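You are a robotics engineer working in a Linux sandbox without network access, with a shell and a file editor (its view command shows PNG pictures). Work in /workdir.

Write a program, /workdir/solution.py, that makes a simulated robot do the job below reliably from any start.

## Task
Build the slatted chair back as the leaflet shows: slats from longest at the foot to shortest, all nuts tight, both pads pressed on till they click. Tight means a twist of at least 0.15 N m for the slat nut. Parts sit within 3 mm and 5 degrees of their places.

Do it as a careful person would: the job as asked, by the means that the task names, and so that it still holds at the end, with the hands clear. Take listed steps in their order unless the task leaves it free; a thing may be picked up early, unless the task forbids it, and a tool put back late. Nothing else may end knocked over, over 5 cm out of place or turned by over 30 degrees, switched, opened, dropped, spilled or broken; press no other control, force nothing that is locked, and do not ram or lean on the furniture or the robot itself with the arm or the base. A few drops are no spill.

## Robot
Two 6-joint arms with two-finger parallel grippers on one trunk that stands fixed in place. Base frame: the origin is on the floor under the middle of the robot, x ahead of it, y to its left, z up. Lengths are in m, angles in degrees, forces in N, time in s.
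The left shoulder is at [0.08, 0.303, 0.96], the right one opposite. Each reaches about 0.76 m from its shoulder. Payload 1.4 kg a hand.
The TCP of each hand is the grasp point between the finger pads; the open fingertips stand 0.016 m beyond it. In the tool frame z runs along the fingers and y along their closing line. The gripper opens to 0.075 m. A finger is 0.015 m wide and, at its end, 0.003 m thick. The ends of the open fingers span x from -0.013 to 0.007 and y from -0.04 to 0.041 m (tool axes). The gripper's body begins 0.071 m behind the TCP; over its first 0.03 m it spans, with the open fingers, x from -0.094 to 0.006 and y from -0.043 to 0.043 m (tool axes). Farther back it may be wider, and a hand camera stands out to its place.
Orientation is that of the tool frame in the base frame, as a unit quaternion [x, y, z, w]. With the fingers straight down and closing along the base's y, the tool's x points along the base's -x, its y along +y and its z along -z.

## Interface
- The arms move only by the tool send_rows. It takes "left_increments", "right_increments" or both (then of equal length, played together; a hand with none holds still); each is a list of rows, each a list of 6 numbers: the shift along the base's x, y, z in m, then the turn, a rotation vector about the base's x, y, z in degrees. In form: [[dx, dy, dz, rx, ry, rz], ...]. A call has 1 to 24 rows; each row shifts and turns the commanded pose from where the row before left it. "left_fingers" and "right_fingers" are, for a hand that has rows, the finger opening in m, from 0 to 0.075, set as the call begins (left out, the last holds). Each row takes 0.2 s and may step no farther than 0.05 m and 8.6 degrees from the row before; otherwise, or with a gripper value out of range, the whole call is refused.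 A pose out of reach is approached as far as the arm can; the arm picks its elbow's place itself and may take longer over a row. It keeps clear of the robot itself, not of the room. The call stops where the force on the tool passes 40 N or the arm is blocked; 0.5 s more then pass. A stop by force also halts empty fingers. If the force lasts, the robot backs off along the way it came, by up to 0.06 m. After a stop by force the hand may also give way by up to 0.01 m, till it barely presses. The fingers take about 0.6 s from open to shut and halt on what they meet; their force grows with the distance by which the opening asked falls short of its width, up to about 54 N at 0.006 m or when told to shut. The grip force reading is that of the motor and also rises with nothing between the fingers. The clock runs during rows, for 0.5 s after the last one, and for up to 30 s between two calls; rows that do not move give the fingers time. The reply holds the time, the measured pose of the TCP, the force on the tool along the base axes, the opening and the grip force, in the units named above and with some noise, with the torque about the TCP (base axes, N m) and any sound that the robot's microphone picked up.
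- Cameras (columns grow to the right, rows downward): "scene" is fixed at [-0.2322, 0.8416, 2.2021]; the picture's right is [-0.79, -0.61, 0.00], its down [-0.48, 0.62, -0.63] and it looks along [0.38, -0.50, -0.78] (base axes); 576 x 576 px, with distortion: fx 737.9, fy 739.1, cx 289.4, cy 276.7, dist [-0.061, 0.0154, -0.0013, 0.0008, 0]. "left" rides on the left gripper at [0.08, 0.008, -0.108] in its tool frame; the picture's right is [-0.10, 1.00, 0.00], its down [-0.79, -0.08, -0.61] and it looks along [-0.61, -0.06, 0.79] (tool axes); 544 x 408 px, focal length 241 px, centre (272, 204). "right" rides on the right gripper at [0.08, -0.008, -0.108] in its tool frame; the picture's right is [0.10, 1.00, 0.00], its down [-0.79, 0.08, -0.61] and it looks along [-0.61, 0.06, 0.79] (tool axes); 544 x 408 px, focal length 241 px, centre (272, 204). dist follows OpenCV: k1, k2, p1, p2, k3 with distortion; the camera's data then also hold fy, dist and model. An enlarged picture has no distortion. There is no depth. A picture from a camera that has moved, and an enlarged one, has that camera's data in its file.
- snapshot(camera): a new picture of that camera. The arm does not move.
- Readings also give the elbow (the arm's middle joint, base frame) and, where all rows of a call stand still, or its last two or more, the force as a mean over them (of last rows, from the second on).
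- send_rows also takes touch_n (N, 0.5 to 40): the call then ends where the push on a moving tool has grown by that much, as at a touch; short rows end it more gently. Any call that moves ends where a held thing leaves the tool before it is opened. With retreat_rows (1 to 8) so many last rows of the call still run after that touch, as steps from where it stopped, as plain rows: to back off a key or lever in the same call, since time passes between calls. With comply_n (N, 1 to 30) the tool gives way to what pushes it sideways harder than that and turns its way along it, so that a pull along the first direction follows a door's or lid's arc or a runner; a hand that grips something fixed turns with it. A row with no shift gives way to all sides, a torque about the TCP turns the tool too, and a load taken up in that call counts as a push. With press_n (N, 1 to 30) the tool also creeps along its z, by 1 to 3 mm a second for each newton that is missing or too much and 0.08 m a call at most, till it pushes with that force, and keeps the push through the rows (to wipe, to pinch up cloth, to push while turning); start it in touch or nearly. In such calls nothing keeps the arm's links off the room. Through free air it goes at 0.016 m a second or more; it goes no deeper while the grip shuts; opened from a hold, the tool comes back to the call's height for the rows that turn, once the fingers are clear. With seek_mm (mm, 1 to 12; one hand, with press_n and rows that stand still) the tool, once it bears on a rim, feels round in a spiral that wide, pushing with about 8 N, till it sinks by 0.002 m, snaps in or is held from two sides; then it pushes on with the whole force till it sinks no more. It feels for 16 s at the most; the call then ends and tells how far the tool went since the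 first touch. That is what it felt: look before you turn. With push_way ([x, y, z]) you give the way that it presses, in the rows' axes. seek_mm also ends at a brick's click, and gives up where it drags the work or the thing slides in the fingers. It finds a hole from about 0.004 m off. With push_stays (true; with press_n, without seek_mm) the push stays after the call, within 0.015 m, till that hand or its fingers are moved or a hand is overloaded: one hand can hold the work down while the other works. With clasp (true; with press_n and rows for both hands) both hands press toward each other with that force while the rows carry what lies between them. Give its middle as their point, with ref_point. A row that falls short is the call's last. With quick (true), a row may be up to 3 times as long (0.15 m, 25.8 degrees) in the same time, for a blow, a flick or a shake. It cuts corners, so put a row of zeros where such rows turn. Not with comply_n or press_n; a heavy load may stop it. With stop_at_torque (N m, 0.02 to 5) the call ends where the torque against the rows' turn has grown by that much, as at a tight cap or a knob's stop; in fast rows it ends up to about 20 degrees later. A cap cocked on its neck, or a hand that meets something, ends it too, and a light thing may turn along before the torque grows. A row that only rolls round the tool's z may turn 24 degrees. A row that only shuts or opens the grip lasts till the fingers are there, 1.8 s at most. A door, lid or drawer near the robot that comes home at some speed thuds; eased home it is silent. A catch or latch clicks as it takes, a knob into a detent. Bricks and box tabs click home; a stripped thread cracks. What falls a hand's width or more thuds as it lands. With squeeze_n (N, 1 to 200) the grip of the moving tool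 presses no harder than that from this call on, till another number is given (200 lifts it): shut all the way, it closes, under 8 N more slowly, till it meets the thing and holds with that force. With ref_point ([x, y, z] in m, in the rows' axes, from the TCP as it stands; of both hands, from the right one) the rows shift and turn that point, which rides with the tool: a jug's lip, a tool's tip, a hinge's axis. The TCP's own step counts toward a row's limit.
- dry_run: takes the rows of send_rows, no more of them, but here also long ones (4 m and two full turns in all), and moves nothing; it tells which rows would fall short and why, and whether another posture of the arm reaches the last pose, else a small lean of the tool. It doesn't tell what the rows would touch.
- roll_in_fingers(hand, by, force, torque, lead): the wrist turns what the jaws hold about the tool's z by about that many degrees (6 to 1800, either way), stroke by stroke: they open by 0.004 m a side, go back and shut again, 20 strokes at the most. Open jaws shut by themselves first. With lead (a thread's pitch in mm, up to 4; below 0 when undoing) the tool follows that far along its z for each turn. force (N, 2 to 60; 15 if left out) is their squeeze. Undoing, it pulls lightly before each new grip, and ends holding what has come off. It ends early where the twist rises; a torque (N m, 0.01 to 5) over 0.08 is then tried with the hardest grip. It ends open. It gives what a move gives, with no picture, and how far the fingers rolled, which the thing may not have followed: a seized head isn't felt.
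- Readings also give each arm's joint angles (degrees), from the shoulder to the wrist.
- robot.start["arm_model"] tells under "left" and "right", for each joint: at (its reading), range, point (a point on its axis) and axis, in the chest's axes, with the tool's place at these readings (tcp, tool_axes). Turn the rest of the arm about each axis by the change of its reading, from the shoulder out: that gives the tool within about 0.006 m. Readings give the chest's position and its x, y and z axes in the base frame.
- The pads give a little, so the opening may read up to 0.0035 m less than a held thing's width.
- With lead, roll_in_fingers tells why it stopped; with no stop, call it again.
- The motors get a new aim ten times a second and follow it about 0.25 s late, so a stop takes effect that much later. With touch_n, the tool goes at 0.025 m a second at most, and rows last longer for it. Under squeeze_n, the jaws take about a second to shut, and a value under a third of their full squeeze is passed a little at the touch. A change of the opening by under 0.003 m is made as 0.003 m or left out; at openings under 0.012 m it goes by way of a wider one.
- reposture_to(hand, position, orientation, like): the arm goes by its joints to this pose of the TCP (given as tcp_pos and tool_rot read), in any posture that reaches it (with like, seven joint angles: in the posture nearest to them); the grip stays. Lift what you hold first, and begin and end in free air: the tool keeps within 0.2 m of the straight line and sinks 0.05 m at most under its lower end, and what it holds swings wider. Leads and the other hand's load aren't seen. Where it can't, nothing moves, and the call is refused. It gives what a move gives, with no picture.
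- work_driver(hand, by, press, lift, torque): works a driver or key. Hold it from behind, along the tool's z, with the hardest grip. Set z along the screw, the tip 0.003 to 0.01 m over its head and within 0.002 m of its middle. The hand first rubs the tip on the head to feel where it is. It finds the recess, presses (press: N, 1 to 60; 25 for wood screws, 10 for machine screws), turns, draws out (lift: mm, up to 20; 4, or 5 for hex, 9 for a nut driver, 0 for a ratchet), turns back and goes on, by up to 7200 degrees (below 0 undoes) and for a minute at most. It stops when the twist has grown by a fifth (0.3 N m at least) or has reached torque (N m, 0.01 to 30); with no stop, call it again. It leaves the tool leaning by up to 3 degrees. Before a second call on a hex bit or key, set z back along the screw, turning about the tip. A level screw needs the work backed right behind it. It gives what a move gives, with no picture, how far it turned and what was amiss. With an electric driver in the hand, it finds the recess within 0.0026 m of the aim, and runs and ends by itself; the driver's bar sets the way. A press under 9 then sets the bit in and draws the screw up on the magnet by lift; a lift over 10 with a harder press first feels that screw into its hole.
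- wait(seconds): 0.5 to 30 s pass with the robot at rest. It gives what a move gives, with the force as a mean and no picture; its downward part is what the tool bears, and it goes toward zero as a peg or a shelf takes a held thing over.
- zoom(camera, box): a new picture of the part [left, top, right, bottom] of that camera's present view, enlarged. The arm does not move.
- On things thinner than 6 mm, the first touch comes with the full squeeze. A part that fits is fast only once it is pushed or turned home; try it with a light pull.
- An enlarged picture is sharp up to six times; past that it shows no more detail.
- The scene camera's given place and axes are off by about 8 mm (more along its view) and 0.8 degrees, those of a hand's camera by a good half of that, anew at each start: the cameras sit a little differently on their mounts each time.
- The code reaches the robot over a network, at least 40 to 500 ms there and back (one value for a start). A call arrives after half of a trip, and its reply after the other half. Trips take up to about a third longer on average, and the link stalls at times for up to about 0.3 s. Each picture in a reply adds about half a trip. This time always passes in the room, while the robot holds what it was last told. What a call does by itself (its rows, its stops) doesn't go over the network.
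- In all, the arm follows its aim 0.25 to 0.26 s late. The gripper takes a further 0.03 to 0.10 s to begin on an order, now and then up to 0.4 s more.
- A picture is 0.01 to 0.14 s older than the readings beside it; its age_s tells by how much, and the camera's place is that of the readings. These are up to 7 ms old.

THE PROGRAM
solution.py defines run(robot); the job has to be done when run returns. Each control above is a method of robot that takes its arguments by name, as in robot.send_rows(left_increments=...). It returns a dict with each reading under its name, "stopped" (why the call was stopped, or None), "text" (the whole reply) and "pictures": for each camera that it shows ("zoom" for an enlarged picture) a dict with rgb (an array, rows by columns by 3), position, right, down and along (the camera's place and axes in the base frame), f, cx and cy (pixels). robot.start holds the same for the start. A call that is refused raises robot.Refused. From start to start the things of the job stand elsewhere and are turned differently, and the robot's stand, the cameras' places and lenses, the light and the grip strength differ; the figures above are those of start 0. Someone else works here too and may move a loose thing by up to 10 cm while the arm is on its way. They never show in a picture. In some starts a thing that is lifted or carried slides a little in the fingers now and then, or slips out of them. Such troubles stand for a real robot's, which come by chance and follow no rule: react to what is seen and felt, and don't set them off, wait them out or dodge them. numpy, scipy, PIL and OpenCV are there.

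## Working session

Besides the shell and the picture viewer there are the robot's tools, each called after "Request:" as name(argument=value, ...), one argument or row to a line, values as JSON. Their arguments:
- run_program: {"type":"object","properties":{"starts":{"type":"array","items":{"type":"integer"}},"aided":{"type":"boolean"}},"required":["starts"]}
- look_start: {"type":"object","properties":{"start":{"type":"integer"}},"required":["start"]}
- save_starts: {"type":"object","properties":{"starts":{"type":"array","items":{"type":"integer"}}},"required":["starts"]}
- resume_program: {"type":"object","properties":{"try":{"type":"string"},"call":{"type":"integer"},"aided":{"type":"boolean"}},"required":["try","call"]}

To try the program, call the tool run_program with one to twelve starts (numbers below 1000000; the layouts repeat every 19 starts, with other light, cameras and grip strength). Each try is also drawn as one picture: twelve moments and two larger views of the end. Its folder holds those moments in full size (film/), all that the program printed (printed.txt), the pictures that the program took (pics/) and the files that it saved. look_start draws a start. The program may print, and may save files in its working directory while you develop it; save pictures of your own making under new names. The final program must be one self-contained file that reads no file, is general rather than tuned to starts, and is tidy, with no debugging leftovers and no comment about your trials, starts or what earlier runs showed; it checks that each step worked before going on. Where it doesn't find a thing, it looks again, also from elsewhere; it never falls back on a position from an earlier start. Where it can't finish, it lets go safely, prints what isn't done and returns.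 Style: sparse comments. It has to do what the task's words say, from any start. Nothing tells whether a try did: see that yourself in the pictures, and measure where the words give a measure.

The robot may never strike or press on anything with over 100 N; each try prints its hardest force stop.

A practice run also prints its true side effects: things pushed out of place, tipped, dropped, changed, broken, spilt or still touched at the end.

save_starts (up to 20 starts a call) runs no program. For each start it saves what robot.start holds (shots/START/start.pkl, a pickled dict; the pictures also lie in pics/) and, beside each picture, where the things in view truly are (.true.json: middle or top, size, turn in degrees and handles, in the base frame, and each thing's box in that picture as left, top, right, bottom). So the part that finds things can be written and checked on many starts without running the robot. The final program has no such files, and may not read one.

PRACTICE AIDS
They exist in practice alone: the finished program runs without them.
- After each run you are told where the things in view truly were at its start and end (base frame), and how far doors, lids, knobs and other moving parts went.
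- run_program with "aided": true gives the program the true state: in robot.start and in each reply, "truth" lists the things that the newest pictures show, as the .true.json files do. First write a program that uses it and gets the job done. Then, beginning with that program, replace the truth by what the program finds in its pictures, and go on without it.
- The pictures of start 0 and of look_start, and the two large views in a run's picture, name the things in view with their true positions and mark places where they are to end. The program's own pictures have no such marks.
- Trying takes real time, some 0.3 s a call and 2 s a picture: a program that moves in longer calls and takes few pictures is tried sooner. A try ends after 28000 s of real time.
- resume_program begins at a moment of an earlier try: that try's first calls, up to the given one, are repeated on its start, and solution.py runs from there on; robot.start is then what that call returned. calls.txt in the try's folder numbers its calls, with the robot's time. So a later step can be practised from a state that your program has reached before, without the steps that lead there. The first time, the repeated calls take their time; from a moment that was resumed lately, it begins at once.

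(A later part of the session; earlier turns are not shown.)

Request:
resume_program(
  try="035_start0",
  call=408,
  aided=true,
)

```text
start 0: the program ran to its end; ended at 1348 s after 351 calls; force stops 0; side effects: none; picture: runs/039_start0/film.png
truly, at the start (base frame, m): backrest spine middle [0.431, -0.107, 0.764], turned -90.0 degrees; rubber buffer middle [0.367, -0.435, 0.746], turned -90.0 degrees; extra long slat middle [0.431, 0.128, 0.778], turned -90.0 degrees; rubber buffer middle [0.357, -0.541, 0.746], turned -58.0 degrees; long slat middle [0.431, 0.338, 0.774], turned -90.0 degrees; rubber buffer middle [0.431, -0.474, 0.755], turned -90.0 degrees; medium slat middle [0.431, 0.268, 0.772], turned -90.0 degrees; rubber buffer middle [0.35, -0.339, 0.746], turned 82.0 degrees; short slat middle [0.431, 0.198, 0.769], turned -90.0 degrees; slat nut middle [0.494, -0.346, 0.762], turned -90.0 degrees; slat nut middle [0.494, -0.41, 0.762], turned -90.0 degrees; slat nut middle [0.494, -0.474, 0.762], turned -90.0 degrees; slat nut middle [0.494, -0.538, 0.762], turned -90.0 degrees; lumbar pad middle [0.568, -0.382, 0.763], turned 0.0 degrees; lumbar pad middle [0.568, -0.502, 0.763], turned 0.0 degrees; slat board middle [0.431, 0.233, 0.753], turned -90.0 degrees
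truly, at the end (base frame, m): backrest spine middle [0.351, -0.106, 0.764], turned -91.0 degrees; rubber buffer middle [0.35, -0.178, 0.762], turned -90.0 degrees; extra long slat middle [0.352, -0.017, 0.785], turned -91.0 degrees; rubber buffer middle [0.352, -0.018, 0.762], turned 92.0 degrees; long slat middle [0.351, -0.097, 0.781], turned -90.0 degrees; rubber buffer middle [0.349, -0.258, 0.762], turned -90.0 degrees; medium slat middle [0.351, -0.178, 0.779], turned 89.0 degrees; short slat middle [0.35, -0.257, 0.776], turned -90.0 degrees; slat nut middle [0.494, -0.346, 0.762], turned -90.0 degrees; slat nut middle [0.494, -0.41, 0.762], turned -90.0 degrees; slat nut middle [0.494, -0.474, 0.762], turned -90.0 degrees; slat nut middle [0.352, -0.018, 0.783], turned -46.0 degrees; lumbar pad middle [0.568, -0.382, 0.763], turned 0.0 degrees; lumbar pad middle [0.568, -0.502, 0.763], turned 0.0 degrees; buffer board middle [0.506, -0.442, 0.751], turned -90.0 degrees; slat board middle [0.431, 0.233, 0.753], turned -90.0 degrees
Trying again: the extra long slat does not sit on its seat.
```

```bash
cd /workdir && cp -r src src_039 && ls && wc -l src/*.py && cat dev/tr.sh
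```

```text
dev
pics
runs
shots
solution.py
src
src_031
src_032
src_033
src_035
src_039
start0
tmp
   86 src/a_math.py
  227 src/b_shapes.py
  243 src/c_vision.py
  276 src/d_arm.py
  207 src/e_parts.py
  178 src/f_job.py
  531 src/g_job.py
 1748 total
#!/bin/bash
# tr.sh run_start [extra pattern to hide]
f=$(ls -d /workdir/runs/$(printf %03d ${1%_*})_start${1#*_})/trace.txt
grep -v "grip change\|spine change\|^  \+File\|^    \+[a-z~^]\|land from\|^$${2:+\|$2}" $f | cut -c1-150
```

```bash
cd /workdir && dev/tr.sh 38_7 | cut -c1-220 | tail -90
```

```text
 101 2720.4 pushed: miss [ 1.55  2.32  1.92 -0.03 -0.42  0.01] force [-0.08  0.16  0.95]
 103 2723.3 landed    [ 1.44  0.65  1.31 -0.59 -0.34  0.  ] pulses 1 [-0.77 -0.33  0.92]
 104 2725.1 grasp right miss [ 1.29  0.59  1.21 -0.61 -0.3   0.01] width 50.6
 107 2727.5 relay right [ 31.5 -43.   35.6] yaw -0.0 slope 2.2
 111 2736.7 sight: part at [  19.96 -118.84   49.55   -2.22    0.57]
 113 2742.1 pushed: miss [ 0.26  0.92  3.85  0.18 -0.13 -0.1 ] force [-1.05 -2.55  2.29]
 115 2746.2 plan [286.19  75.25 781.03] yaw -94.3 slope 2.0 cost 0.4 ('left', 'tool yaw -94 tilt 0 lean -2')
 121 2761.4 recognise pad 0.83 n 176 [287.41  73.67 781.04] yaw -94.1 slope 0.6 moved [ 1.22 -1.58  0.01 -0.02 -1.39  0.27]
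 121 2761.4 plan [287.41  73.67 781.04] yaw -94.1 slope 0.6 cost 4.4 ('left', 'tool yaw -94 tilt 0 lean -1')
 123 2767.1 pushed: miss [ 1.19 -0.01  1.59  0.18  0.01  0.28] force [0.42 0.24 0.88]
 124 2769.0 grasp left miss [ 0.95  0.51  0.36  0.13 -0.12  0.32] width 50.8
 127 2771.6 insert left
 130 2777.2 sight: part at [-5.26 -2.22 49.52  0.09  0.07]
 133 2784.1 pushed: miss [ 0.34 -0.29  0.46 -0.06 -0.1   0.13] force [-0.09 -0.34  0.57]
 135 2784.1 sight: part at [ 0.43  0.28  5.99 -0.29  0.51]
 142 2795.1 landed    [ 0.32 -0.14  0.25 -0.29  1.15  0.47] pulses 6 [-0.75  0.88  4.  ]
 143 2797.5 pushed: miss [ 0.79 -0.4   7.11 -0.28  0.57  0.25] force [ 2.43 -0.28 11.13]
 145 2797.5 sight: part at [ 0.47 -0.63  2.26 -0.6   2.58]
 147 2803.0 pushed: miss [-2.4   1.02  1.1   0.15  0.49  0.16] force [-0.21  0.19  2.07]
 149 2803.0 sight: part at [-2.34  1.03  2.79  0.66 -0.25]
 160 2818.8 landed    [-2.83  0.59  2.51  0.86  0.2   0.06] pulses 10 [-0.67  0.42  7.02]
 161 2821.2 pushed: miss [-1.94  0.43  9.25  0.41  0.44 -0.26] force [ 0.07 -0.34  8.75]
 163 2821.2 sight: part at [-0.54  0.67  2.23 -0.01  1.17]
 165 2826.7 pushed: miss [-1.23  1.2   1.6   0.04  0.36  0.25] force [0.   0.28 1.26]
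 167 2826.7 sight: part at [-0.67  2.03  2.42  0.09 -0.79]
 177 2841.2 landed    [ 0.5  -0.5   0.7  -0.28 -0.3   0.12] pulses 9 [-0.93 -0.04  5.01]
 178 2843.2 pushed: miss [ 0.19  0.01  7.94 -0.13 -0.22  0.13] force [-0.27  0.08  9.43]
 180 2843.2 sight: part at [-1.15 -0.32  2.35 -0.25  0.97]
 182 2848.6 pushed: miss [-0.43  1.21  1.61  0.19  0.33 -0.03] force [0.1  0.57 1.18]
 184 2848.6 sight: part at [-0.19  1.54  2.66  0.32 -0.78]
 195 2864.4 landed    [ 0.79 -0.67  1.24  0.01 -0.55  0.01] pulses 10 [-0.67  0.65  6.45]
 196 2866.8 pushed: miss [ 0.62 -1.11  8.15 -0.22 -0.24 -0.28] force [-0.22  0.28 10.67]
 198 2866.8 sight: part at [ 0.58 -0.34  2.2  -0.25  1.16]
 200 2872.2 pushed: miss [0.1  0.12 1.3  0.14 0.39 0.17] force [-0.03  0.61  1.26]
 202 2872.2 sight: part at [-0.52  0.59  2.76  0.04 -0.48]
 213 2887.9 landed    [-0.34 -0.19  1.89  0.05 -0.16 -0.14] pulses 10 [-0.49  0.28  6.41]
 214 2890.4 pushed: miss [ 0.19 -0.5   9.01 -0.12  0.04  0.03] force [-0.03  0.24 10.26]
 216 2890.4 sight: part at [-0.4  -0.24  2.54  0.09  0.96]
 218 2895.7 pushed: miss [-0.38  0.49  0.84  0.24  0.49 -0.11] force [0.65 0.19 2.1 ]
 220 2895.7 sight: part at [ 0.01  0.23  2.64  0.32 -0.16]
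 231 2911.4 landed    [-0.48  0.11  1.82  0.49  0.43  0.09] pulses 10 [-0.64  0.75  5.4 ]
 232 2913.8 pushed: miss [-0.47 -0.77  9.44  0.22  0.46 -0.12] force [0.2  0.11 9.1 ]
 234 2913.8 sight: part at [-0.49  0.13  2.44 -0.07  1.14]
 236 2919.3 pushed: miss [-0.24  0.78  1.11  0.08  0.28  0.09] force [-0.01  0.31  1.32]
 238 2919.3 sight: part at [-0.99  0.55  2.78  0.17 -0.52]
 249 2935.1 landed    [-0.11 -0.01  1.09  0.36 -0.02  0.16] pulses 10 [-0.73  0.47  4.85]
 250 2937.5 pushed: miss [-0.72 -0.57  9.    0.14  0.21 -0.17] force [0.08 0.58 9.34]
 252 2937.5 sight: part at [-0.57 -0.11  2.55 -0.19  1.19]
 254 2943.0 pushed: miss [0.97 0.85 2.14 0.21 0.34 0.35] force [0.3  0.33 1.38]
 256 2943.0 sight: part at [ 1.77  0.57  2.6   0.3  -1.  ]
 267 2958.7 landed    [ 0.34 -0.54  0.9   0.27 -0.42  0.57] pulses 10 [-1.02  0.6   3.96]
 268 2961.2 pushed: miss [ 0.22 -0.05  7.9  -0.1   0.02  0.05] force [-0.16  0.39  9.6 ]
 270 2961.2 sight: part at [ 0.24  0.27  2.15 -0.44  1.32]
 272 2966.4 pushed: miss [-0.    0.12  1.41 -0.04  0.09  0.26] force [0.54 0.25 1.32]
 274 2966.4 sight: part at [ 0.45 -0.14  2.51  0.17 -0.9 ]
 285 2982.1 landed    [ 0.99 -0.76  1.63  0.22 -0.42  0.62] pulses 10 [-1.07  0.42  4.86]
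 286 2984.6 pushed: miss [ 0.3  -0.94  8.42 -0.25  0.   -0.22] force [-0.36  0.2   9.33]
 288 2984.6 sight: part at [ 0.31 -1.04  2.21 -0.35  1.  ]
 290 2989.8 pushed: miss [-0.24  1.14  0.83  0.18  0.27  0.24] force [0.55 0.14 1.62]
 292 2989.8 sight: part at [-0.15  0.67  2.36  0.24 -0.39]
 303 3005.7 landed    [ 0.55 -0.42  1.72  0.15 -0.01  0.83] pulses 10 [-1.18  0.62  5.44]
 304 3008.1 pushed: miss [ 0.2  -0.96  8.74 -0.2   0.31  0.  ] force [-0.43  0.03  8.55]
 306 3008.1 sight: part at [-0.15 -0.23  2.27 -0.31  1.04]
 306 3008.1 TROUBLE in insert : the pad does not go on
 306 3008.1 recover
 308 3012.2 ===== pad 2
 310 3012.2 insert left
 313 3015.6 sight: part at [ 5.37 -0.23 50.08 -0.01 -1.02]
 316 3022.7 pushed: miss [ 0.86 -0.13  1.08 -0.01 -0.28  0.14] force [-0.09  0.3   0.73]
 318 3022.7 sight: part at [ 1.83  1.25  3.06  0.74 -4.67]
 322 3029.9 landed    [ 0.54 -0.84  0.36  0.39 -3.71  0.22] pulses 3 [-0.79  0.57  3.9 ]
 323 3033.0 pushed: miss [ 1.1  -0.81  7.28 -0.12 -0.25 -0.08] force [-1.14  0.28  5.56]
 325 3033.0 sight: part at [ 3.9  -1.79  0.83  0.57  0.77]
 327 3038.5 pushed: miss [ 0.63 -0.08  0.79  0.03  0.02  0.02] force [-0.18 -0.28  0.53]
 329 3038.5 sight: part at [ 0.63 -0.16  1.83  0.16 -1.61]
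 332 3044.4 landed    [ 0.25 -0.34  0.39  0.25 -1.26  0.01] pulses 2 [-0.66  0.61  3.94]
 333 3046.7 pushed: miss [ 1.75 -1.22  6.39 -0.36 -0.16  0.14] force [-1.59  0.48  6.18]
 335 3046.7 sight: part at [ 1.87 -1.38  0.8  -0.19  1.31]
 337 3052.2 pushed: miss [-1.62  1.6  -1.26  0.24  0.17  0.11] force [-0.17  0.38  0.66]
 339 3052.2 sight: part at [-1.26  1.31 -0.21  0.17 -1.35]
 350 3067.7 landed    [-2.5   0.93 -3.04  0.24 -0.86  0.28] pulses 10 [-0.58  0.66  0.1 ]
 351 3069.8 pushed: miss [-0.42  0.08  1.64  0.35  0.12  0.14] force [-2.08  0.55  1.41]
 353 3069.8 sight: part at [-0.04 -0.08 -7.06  0.57 -0.09]
 358 3077.5 recognise pad 0.83 n 188 [264.38 194.66 793.44] yaw -2.5 slope 0.5 moved [ 1.03 -0.13 -1.29 -0.36 -1.14 -0.03]
 358 3077.5 sits True [ 0.05 -0.07  2.02 -0.36 -1.14 -0.03]
 364 3095.2 pushed: miss [-1.68 -0.56  5.53 -0.21  0.34  0.1 ] force [-2.23 -1.76  4.09]
 370 3104.4 pressed right [-3.35 -4.48 19.35] clicks 0 deep 47
 374 3114.0 pushed: miss [-0.36  0.92  3.32  0.31  0.67  0.23] force [-0.43  0.28  4.23]
 376 3115.7    ! ['heard: snap']
 376 3117.3 pressed left [-0.43  0.37 18.  ] clicks 1 deep 24
```

```bash
cd /workdir && cat src/a_math.py src/b_shapes.py
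```

```text
import contextlib
import itertools
import re
from dataclasses import dataclass

import cv2
import numpy as np
from scipy.spatial import ConvexHull
from scipy.spatial.transform import Rotation

MM = 1e-3
DEG = np.pi / 180
UP = np.array([0., 0., 1.])


def rot(v):
    return cv2.Rodrigues(np.array(v, float))[0]


def rotvec(R):
    return Rotation.from_matrix(R).as_rotvec()


def unit(v):
    return v / (np.linalg.norm(v, axis=-1, keepdims=True) + 1e-12)


def pose(R=np.eye(3), p=(0, 0, 0)):
    T = np.eye(4)
    T[:3, :3], T[:3, 3] = R, p
    return T


def shift(x=0, y=0, z=0):
    return pose(p=np.array([x, y, z]) * MM)


def turn(x=0, y=0, z=0):
    return pose(rot(np.array([x, y, z]) * DEG))


def inv(T):
    return pose(T[:3, :3].T, -T[:3, :3].T @ T[:3, 3])


def move(T, P):
    return P @ T[:3, :3].T + T[:3, 3]


def nudge(T, x):
    """T shifted by x[:3] and turned about its own origin by x[3:], both in the parent's axes."""
    return pose(rot(x[3:6]) @ T[:3, :3], T[:3, 3] + x[:3])


def gap(A, B):
    """The nudge that takes B to A."""
    return np.r_[A[:3, 3] - B[:3, 3], rotvec(A[:3, :3] @ B[:3, :3].T)]


def norm(v):
    return float(np.linalg.norm(v))


def heading(T):
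    return np.arctan2(T[1, 0] - T[0, 1], T[0, 0] + T[1, 1]) / DEG


def slope(T):
    return np.arccos(np.clip(T[2, 2], -1, 1)) / DEG


def level(T):
    return pose(p=T[:3, 3]) @ turn(z=heading(T))


def down(yaw=0, tilt=0, lean=0):
    """Fingers down; tilt swings their tips forward, lean along the closing line."""
    return turn(z=yaw) @ turn(x=lean) @ turn(y=180 - tilt)


def spread(R, mm, deg):
    """Covariance of a pose from its deviations along the axes R."""
    B = np.kron(np.eye(2), R[:3, :3])
    return B @ np.diag(np.r_[np.ones(3) * mm * MM, np.ones(3) * deg * DEG] ** 2) @ B.T


def ring(w, h, r, z, at=(0, 0), n=5):
    """A rounded rectangle, anticlockwise."""
    a = (np.arange(4)[:, None] + np.linspace(0, 1, n)).ravel() * np.pi / 2
    corners = np.repeat([[1, 1], [-1, 1], [-1, -1], [1, -1]], n, 0) * [w / 2 - r, h / 2 - r]
    return np.c_[corners + r * np.c_[np.cos(a), np.sin(a)] + at, np.full(4 * n, z)]


def circle(r, z, at=(0, 0), n=20, lobes=0):
    a = np.arange(n) * 2 * np.pi / n
    r = r - lobes * np.cos(8 * a)
    return np.c_[r * np.cos(a) + at[0], r * np.sin(a) + at[1], np.full(n, z)]


class Shape:
    """The edges of a thing and the convex solids that hide them; built in mm, kept in m."""
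    NONE, OUTLINE, CREASE, FAINT, CORNER = range(5)

    def __init__(self, step):
        self.step, self.rows, self.solids, self.corners, self.holes = step, [], [], [], []

    def edge(self, a, b, n1, n2, kind, through=-1, step=None):
        n = max(1, int(norm(b - a) / (step or self.step) + .3))
        for t in (np.arange(n) + .5) / n:
            self.rows.append(np.r_[(a + t * (b - a)) * MM, unit(b - a), n1, n2, kind, through])

    def loft(self, rings, kinds, sides=True, step=None, solid=True):
        R = np.array(rings, float)
        E = np.roll(R, -1, 1) - R
        N = unit(np.cross(E[:-1] + E[1:], R[1:] - R[:-1]))
        for i, kind in enumerate(kinds):
            for j in range(R.shape[1] if kind else 0):
                below = N[i - 1, j] if i else UP if kind == self.CORNER else -UP
                self.edge(R[i, j], R[i, j] + E[i, j], N[i, j] if i < len(N) else UP, below, kind, step=step)
        for i, j in np.ndindex(N.shape[:2] if sides else 0):
            if norm(R[i + 1, j] - R[i, j]) > 3:
                self.edge(R[i, j], R[i + 1, j], N[i, j], N[i, j - 1], self.OUTLINE)
        if solid:
            self.solid(R.reshape(-1, 3))

    def solid(self, points):
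        self.corners.append(points * MM)
        self.solids.append(np.unique(ConvexHull(points * MM).equations.round(6), axis=0))

    def hole(self, top, bottom=None):
        N = unit(np.cross(UP, np.roll(top, -1, 0) - top))
        for j in range(len(top)):
            self.edge(top[j - 1], top[j], UP, N[j - 1], self.CREASE, -2)
            if bottom is not None:
                self.edge(bottom[j - 1], bottom[j], N[j - 1], -UP, self.OUTLINE, len(self.holes))
        if bottom is not None:
            self.holes.append((top * MM, N, bottom[0, 2] * MM))

    def finish(self, inside=(), outside=(), brass=np.zeros((0, 3))):
        """inside and outside are groups of points that have, and have not, the thing's colour."""
        A = np.array(self.rows)
        self.P, self.D, self.N1, self.N2 = A[:, :3], A[:, 3:6], A[:, 6:9], A[:, 9:12]
        self.kind, self.through, self.brass = A[:, 12], A[:, 13], brass * MM
        self.probes = [(np.array(group) * MM, wanted) for groups, wanted in ((inside, 1), (outside, 0)) for group in groups]
        return self

    def hides(self, eye, P, grow=-.3):
        hidden = np.zeros(len(P), bool)
        for planes in self.solids:
            rate = (eye - P) @ planes[:, :3].T
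            t = (grow * MM - P @ planes[:, :3].T - planes[:, 3]) / np.where(np.abs(rate) < 1e-9, 1e-9, rate)
            hidden |= np.where(rate < -1e-9, t, 0).max(1).clip(0) < np.where(rate >= -1e-9, t, 1).min(1).clip(None, 1)
        for hole in self.holes:
            hidden &= ~(self.through_hole(hole, eye, P, grow / 2) & self.through_hole(hole, eye, P, grow / 2, True))
        return hidden

    @staticmethod
    def through_hole(hole, eye, P, margin, lower=False):
        """Whether the rays from P to the eye pass the hole's upper or lower mouth."""
        top, N, bottom = hole
        rise = np.maximum((bottom if lower else top[0, 2]) - P[:, 2:], 0)
        mouth = P + (eye - P) * rise / (eye - P)[:, 2:]
        return ((mouth[:, None] - top) * N).sum(2).min(1) > margin * MM

    def touches(self, P, grow):
        return any(((P @ planes[:, :3].T + planes[:, 3]).max(1) < grow * MM).any() for planes in self.solids)

    def lowest(self, T):
        return move(T, self.P)[:, 2].min()

    def visible(self, eye):
        ray = unit(eye - self.P)
        a, b = (ray * self.N1).sum(1), (ray * self.N2).sum(1)
        seen = np.where(self.kind == self.CORNER, np.minimum(a, b) > .05,
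                        (a * b < 0) | ((self.kind != self.OUTLINE) & (np.minimum(a, b) > 0)))
        plain = np.where(seen & (self.through == -1))[0]
        seen[plain] = ~self.hides(eye, self.P[plain])
        for k, hole in enumerate(self.holes):
            i = np.where(seen & (self.through == k))[0]
            seen[i] = self.through_hole(hole, eye, self.P[i], .5)
        return seen


class Group:
    """Several shapes, each with its pose, seen as one."""

    def __init__(self, members):
        self.members = members
        self.P = np.vstack([move(T, shape.P) for shape, T in members])
        self.D = np.vstack([shape.D @ T[:3, :3].T for shape, T in members])
        self.kind = np.concatenate([shape.kind for shape, _ in members])
        self.owner = np.concatenate([np.full(len(shape.P), k) for k, (shape, _) in enumerate(members)])

    def visible(self, eye):
        seen = np.concatenate([shape.visible(move(inv(T), eye)) for shape, T in self.members])
        for k, (shape, T) in enumerate(self.members):
            i = np.where(seen & (self.owner != k))[0]
            seen[i] = ~shape.hides(move(inv(T), eye), move(inv(T), self.P[i]), .5)
        return seen


POSTS = -88.5 + 80 * np.arange(4)
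BAR_TOP, POST_TOP, STUD_TOP, FOOT_TOP = 16, 35.2, 49.3, 10
BUFFER_HEIGHT, SLAT_HEIGHT, KEY_FOOT, KEY_TOP, KEY_AT = 12, 6.6, 18.3, 28, 75
SLAT_TOP = BAR_TOP + BUFFER_HEIGHT + SLAT_HEIGHT


def spine_shape():
    s = Shape(2)
    s.loft([ring(309.8, 56.3, 20, z, (26.6, 0), 7) for z in (0, BAR_TOP)], [s.NONE, s.CREASE], False, 4)
    s.loft([ring(56, 100.3, 10, z, (-153.5, 0)) for z in (0, FOOT_TOP)], [s.NONE, s.CREASE], False, 4)
    for y in (-33, 0, 33):
        s.hole(circle(4.35, FOOT_TOP, (-158.5, y), 10))
    for x in POSTS:
        s.loft([ring(19.8, 13.8, 2, BAR_TOP, (x, 0), 3), ring(19.8, 13.8, 2, POST_TOP - 1, (x, 0), 3),
                ring(17.8, 11.8, 1, POST_TOP, (x, 0), 3)], [s.CORNER, s.CREASE, s.CREASE])
        s.loft([circle(r, z, (x, 0), 12) for r, z in ((2.73, POST_TOP), (2.73, STUD_TOP - 1), (1.83, STUD_TOP))],
               [s.NONE, s.OUTLINE, s.CREASE])
    inside = [(x, 20, BAR_TOP) for x in POSTS + [40, 40, 40, 22]] + [(x, 41, FOOT_TOP) for x in (-172, -136)] + [(174, 6, BAR_TOP)]
    outside = [(x, 42, 8) for x in POSTS + 40] + [(194, 8, 8), (-194, 30, 5), (-153, 63, 5), (-113, 44, 5)]
    return s.finish(*([np.vstack([points, np.array(points) * [1, -1, 1]])] for points in (inside, outside)))


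def buffer_shape():
    s = Shape(1.5)
    s.loft([ring(36 - 2 * inset, 32 - 2 * inset, 5 - inset, z) for inset, z in ((.5, 0), (0, .5), (0, 11.5), (.5, 12))],
           [s.OUTLINE, s.OUTLINE, s.CREASE, s.CREASE])
    s.hole(ring(21.4, 15.4, 1, 11.5, n=2), ring(21.4, 15.4, 1, .5, n=2))
    return s.finish([ring(29, 24, 6, 12, n=3)], [ring(54, 50, 16, 6, n=3)])


def nut_shape():
    s = Shape(1.5)
    s.loft([circle(r, z, n=48, lobes=.63) for r, z in ((12.03, 4.1), (12.58, 4.7), (12.58, 13.45), (12.03, 14))],
           [s.CREASE] * 4, False, solid=False)
    s.loft([circle(13.2, z, n=16)[1::2] for z in (4.7, 13.45)], [s.NONE, s.NONE], solid=False)
    s.loft([circle(r, z) for r, z in ((7.5, 0), (8, .5), (8, 4.1))], [s.OUTLINE, s.CREASE, s.CORNER])
    s.solid(np.vstack([circle(12, z) for z in (4.3, 13.4)]))
    s.hole(circle(3.93, 14, n=14))
    s.hole(circle(3.44, 13.4, n=14))
    return s.finish([circle(8.5, 11.5, n=12)], [circle(22, 9, n=12)], circle(8, 1.3))


def pad_shape():
    s = Shape(2.5)
    s.loft([ring(71.2 - 2 * inset, 50.2 - 2 * inset, 15.4 - inset, z) for inset, z in ((1, 0), (0, 1), (0, 12.5))],
           [s.OUTLINE, s.OUTLINE, s.NONE])
    dome = [(10.5 * (1 - np.cos(a)), 18 + 11 * np.sin(a)) for a in np.radians([0, 25, 50, 70, 90])]
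    s.loft([ring(75.4 - 2 * inset, 53.8 - 2 * inset, 17.7 - .95 * inset, z) for inset, z in [(.5, 12.5), (0, 15.2)] + dome],
           [s.FAINT] + [s.OUTLINE] * 6)
    return s.finish([np.vstack([ring(58, 38, 14, 26, n=3), circle(5, 29, n=6)])], [ring(100, 78, 30, 14, n=3)])


def bow(x):
    """How far a slat has risen at x from its middle."""
    return 15.3 * (np.maximum(np.abs(x) - 31, 0) / 100) ** 2


def slat_shape(length, keys):
    s, end = Shape(4), length / 2 - 12.8
    quarter = np.array([(x, 20) for x in np.linspace(0, end, 9)[:-1]]
                       + [(end + 12.8 * np.sin(a), 7.2 + 12.8 * np.cos(a)) for a in np.linspace(0, np.pi / 2, 5)])
    half = np.vstack([quarter, quarter[:0:-1] * [1, -1]])
    rim = np.vstack([half, -half])[::-1]
    rim = np.c_[rim, bow(rim[:, 0])]
    for a, b in zip(rim, np.roll(rim, -1, 0)):
        x = (a[0] + b[0]) / 2
        out, top = unit(np.cross(b - a, UP)), unit(np.array([bow(x - .5) - bow(x + .5), 0, 1]))
        s.edge(a + SLAT_HEIGHT * UP, b + SLAT_HEIGHT * UP, top, out, s.CREASE, -2)
        s.edge(a, b, out, -top, s.OUTLINE, -2)
    for low, high in itertools.pairwise(np.array([-1, -.55, -.2, .2, .55, 1]) * length / 2):
        s.solid(np.array([(x, y, bow(x) + z) for x in (low, high) for y in (-20, 20) for z in (0, SLAT_HEIGHT)]))
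    s.step = 1.5
    s.hole(ring(15, 20.9, 1, SLAT_HEIGHT, n=2), ring(15, 20.9, 1, 0, n=2))
    for x in keys:
        s.loft([ring(39.2, 31.7, 2, z, (x, 0), 2) for z in (5, KEY_FOOT)], [s.NONE, s.CREASE], False)
        s.loft([ring(23.8, 10, 1.5, KEY_FOOT, (x, 0), 2), ring(23.8, 10, 1.5, KEY_TOP - 1.5, (x, 0), 2),
                ring(20.8, 7, 1, KEY_TOP, (x, 0), 2)], [s.CORNER, s.CREASE, s.CREASE])

    def across(x, z):
        return [(x, y, bow(x) + z) for y in (-6, 0, 6)]
    body = [(x, y, bow(x) + SLAT_HEIGHT) for x in (-110, -45, -20, 20, 45, 110) for y in (-14, 14) if abs(x) < end]
    return s.finish([body] + [across(way * (length / 2 - 6), SLAT_HEIGHT) for way in (-1, 1)],
                    [circle(3, SLAT_HEIGHT, n=4)] + [across(way * (length / 2 + 7), 3) for way in (-1, 1)])


def finger_pieces(width):
    """The convex pieces of both fingers in the tool frame, each as two rings."""
    sections = ((-71, -60, 11, 3, 31), (-45, -50, 11, 3, 17.9), (-14.4, -29.2, 8.1, 0, 6.9), (16, -6, 6.1, 0, 2.74))
    pieces = []
    for side in (-1, 1):
        rings = [np.array([(x, side * (width / 2 + y), z) for x, y in ((x0, y0), (x1, y0), (x1, y1), (x0, y1))])[::side]
                 for z, x0, x1, y0, y1 in sections]
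        pieces += itertools.pairwise(rings)
    return pieces


def hand_points(width):
    """Points on the fingers, the body and the camera's case, in the tool frame."""
    rings = [a + t * (b - a) for a, b in finger_pieces(width) for t in np.linspace(0, 1, 9)]
    rings += [(r + np.roll(r, 1, 0)) / 2 for r in rings]
    hull = [(x, y, -71) for x in range(-94, 7, 10) for y in range(-44, 45, 11)]
    case = [(x, y, -92) for x in range(60, 101, 10) for y in range(-30, 31, 10)]
    return np.vstack(rings + [hull, case]) * MM


def fingers_shape(width):
    s = Shape(1.5)
    for k, rings in enumerate(finger_pieces(width)):
        s.loft(rings, [s.NONE, s.OUTLINE if k % 3 == 2 else s.NONE])
    return s.finish()
```

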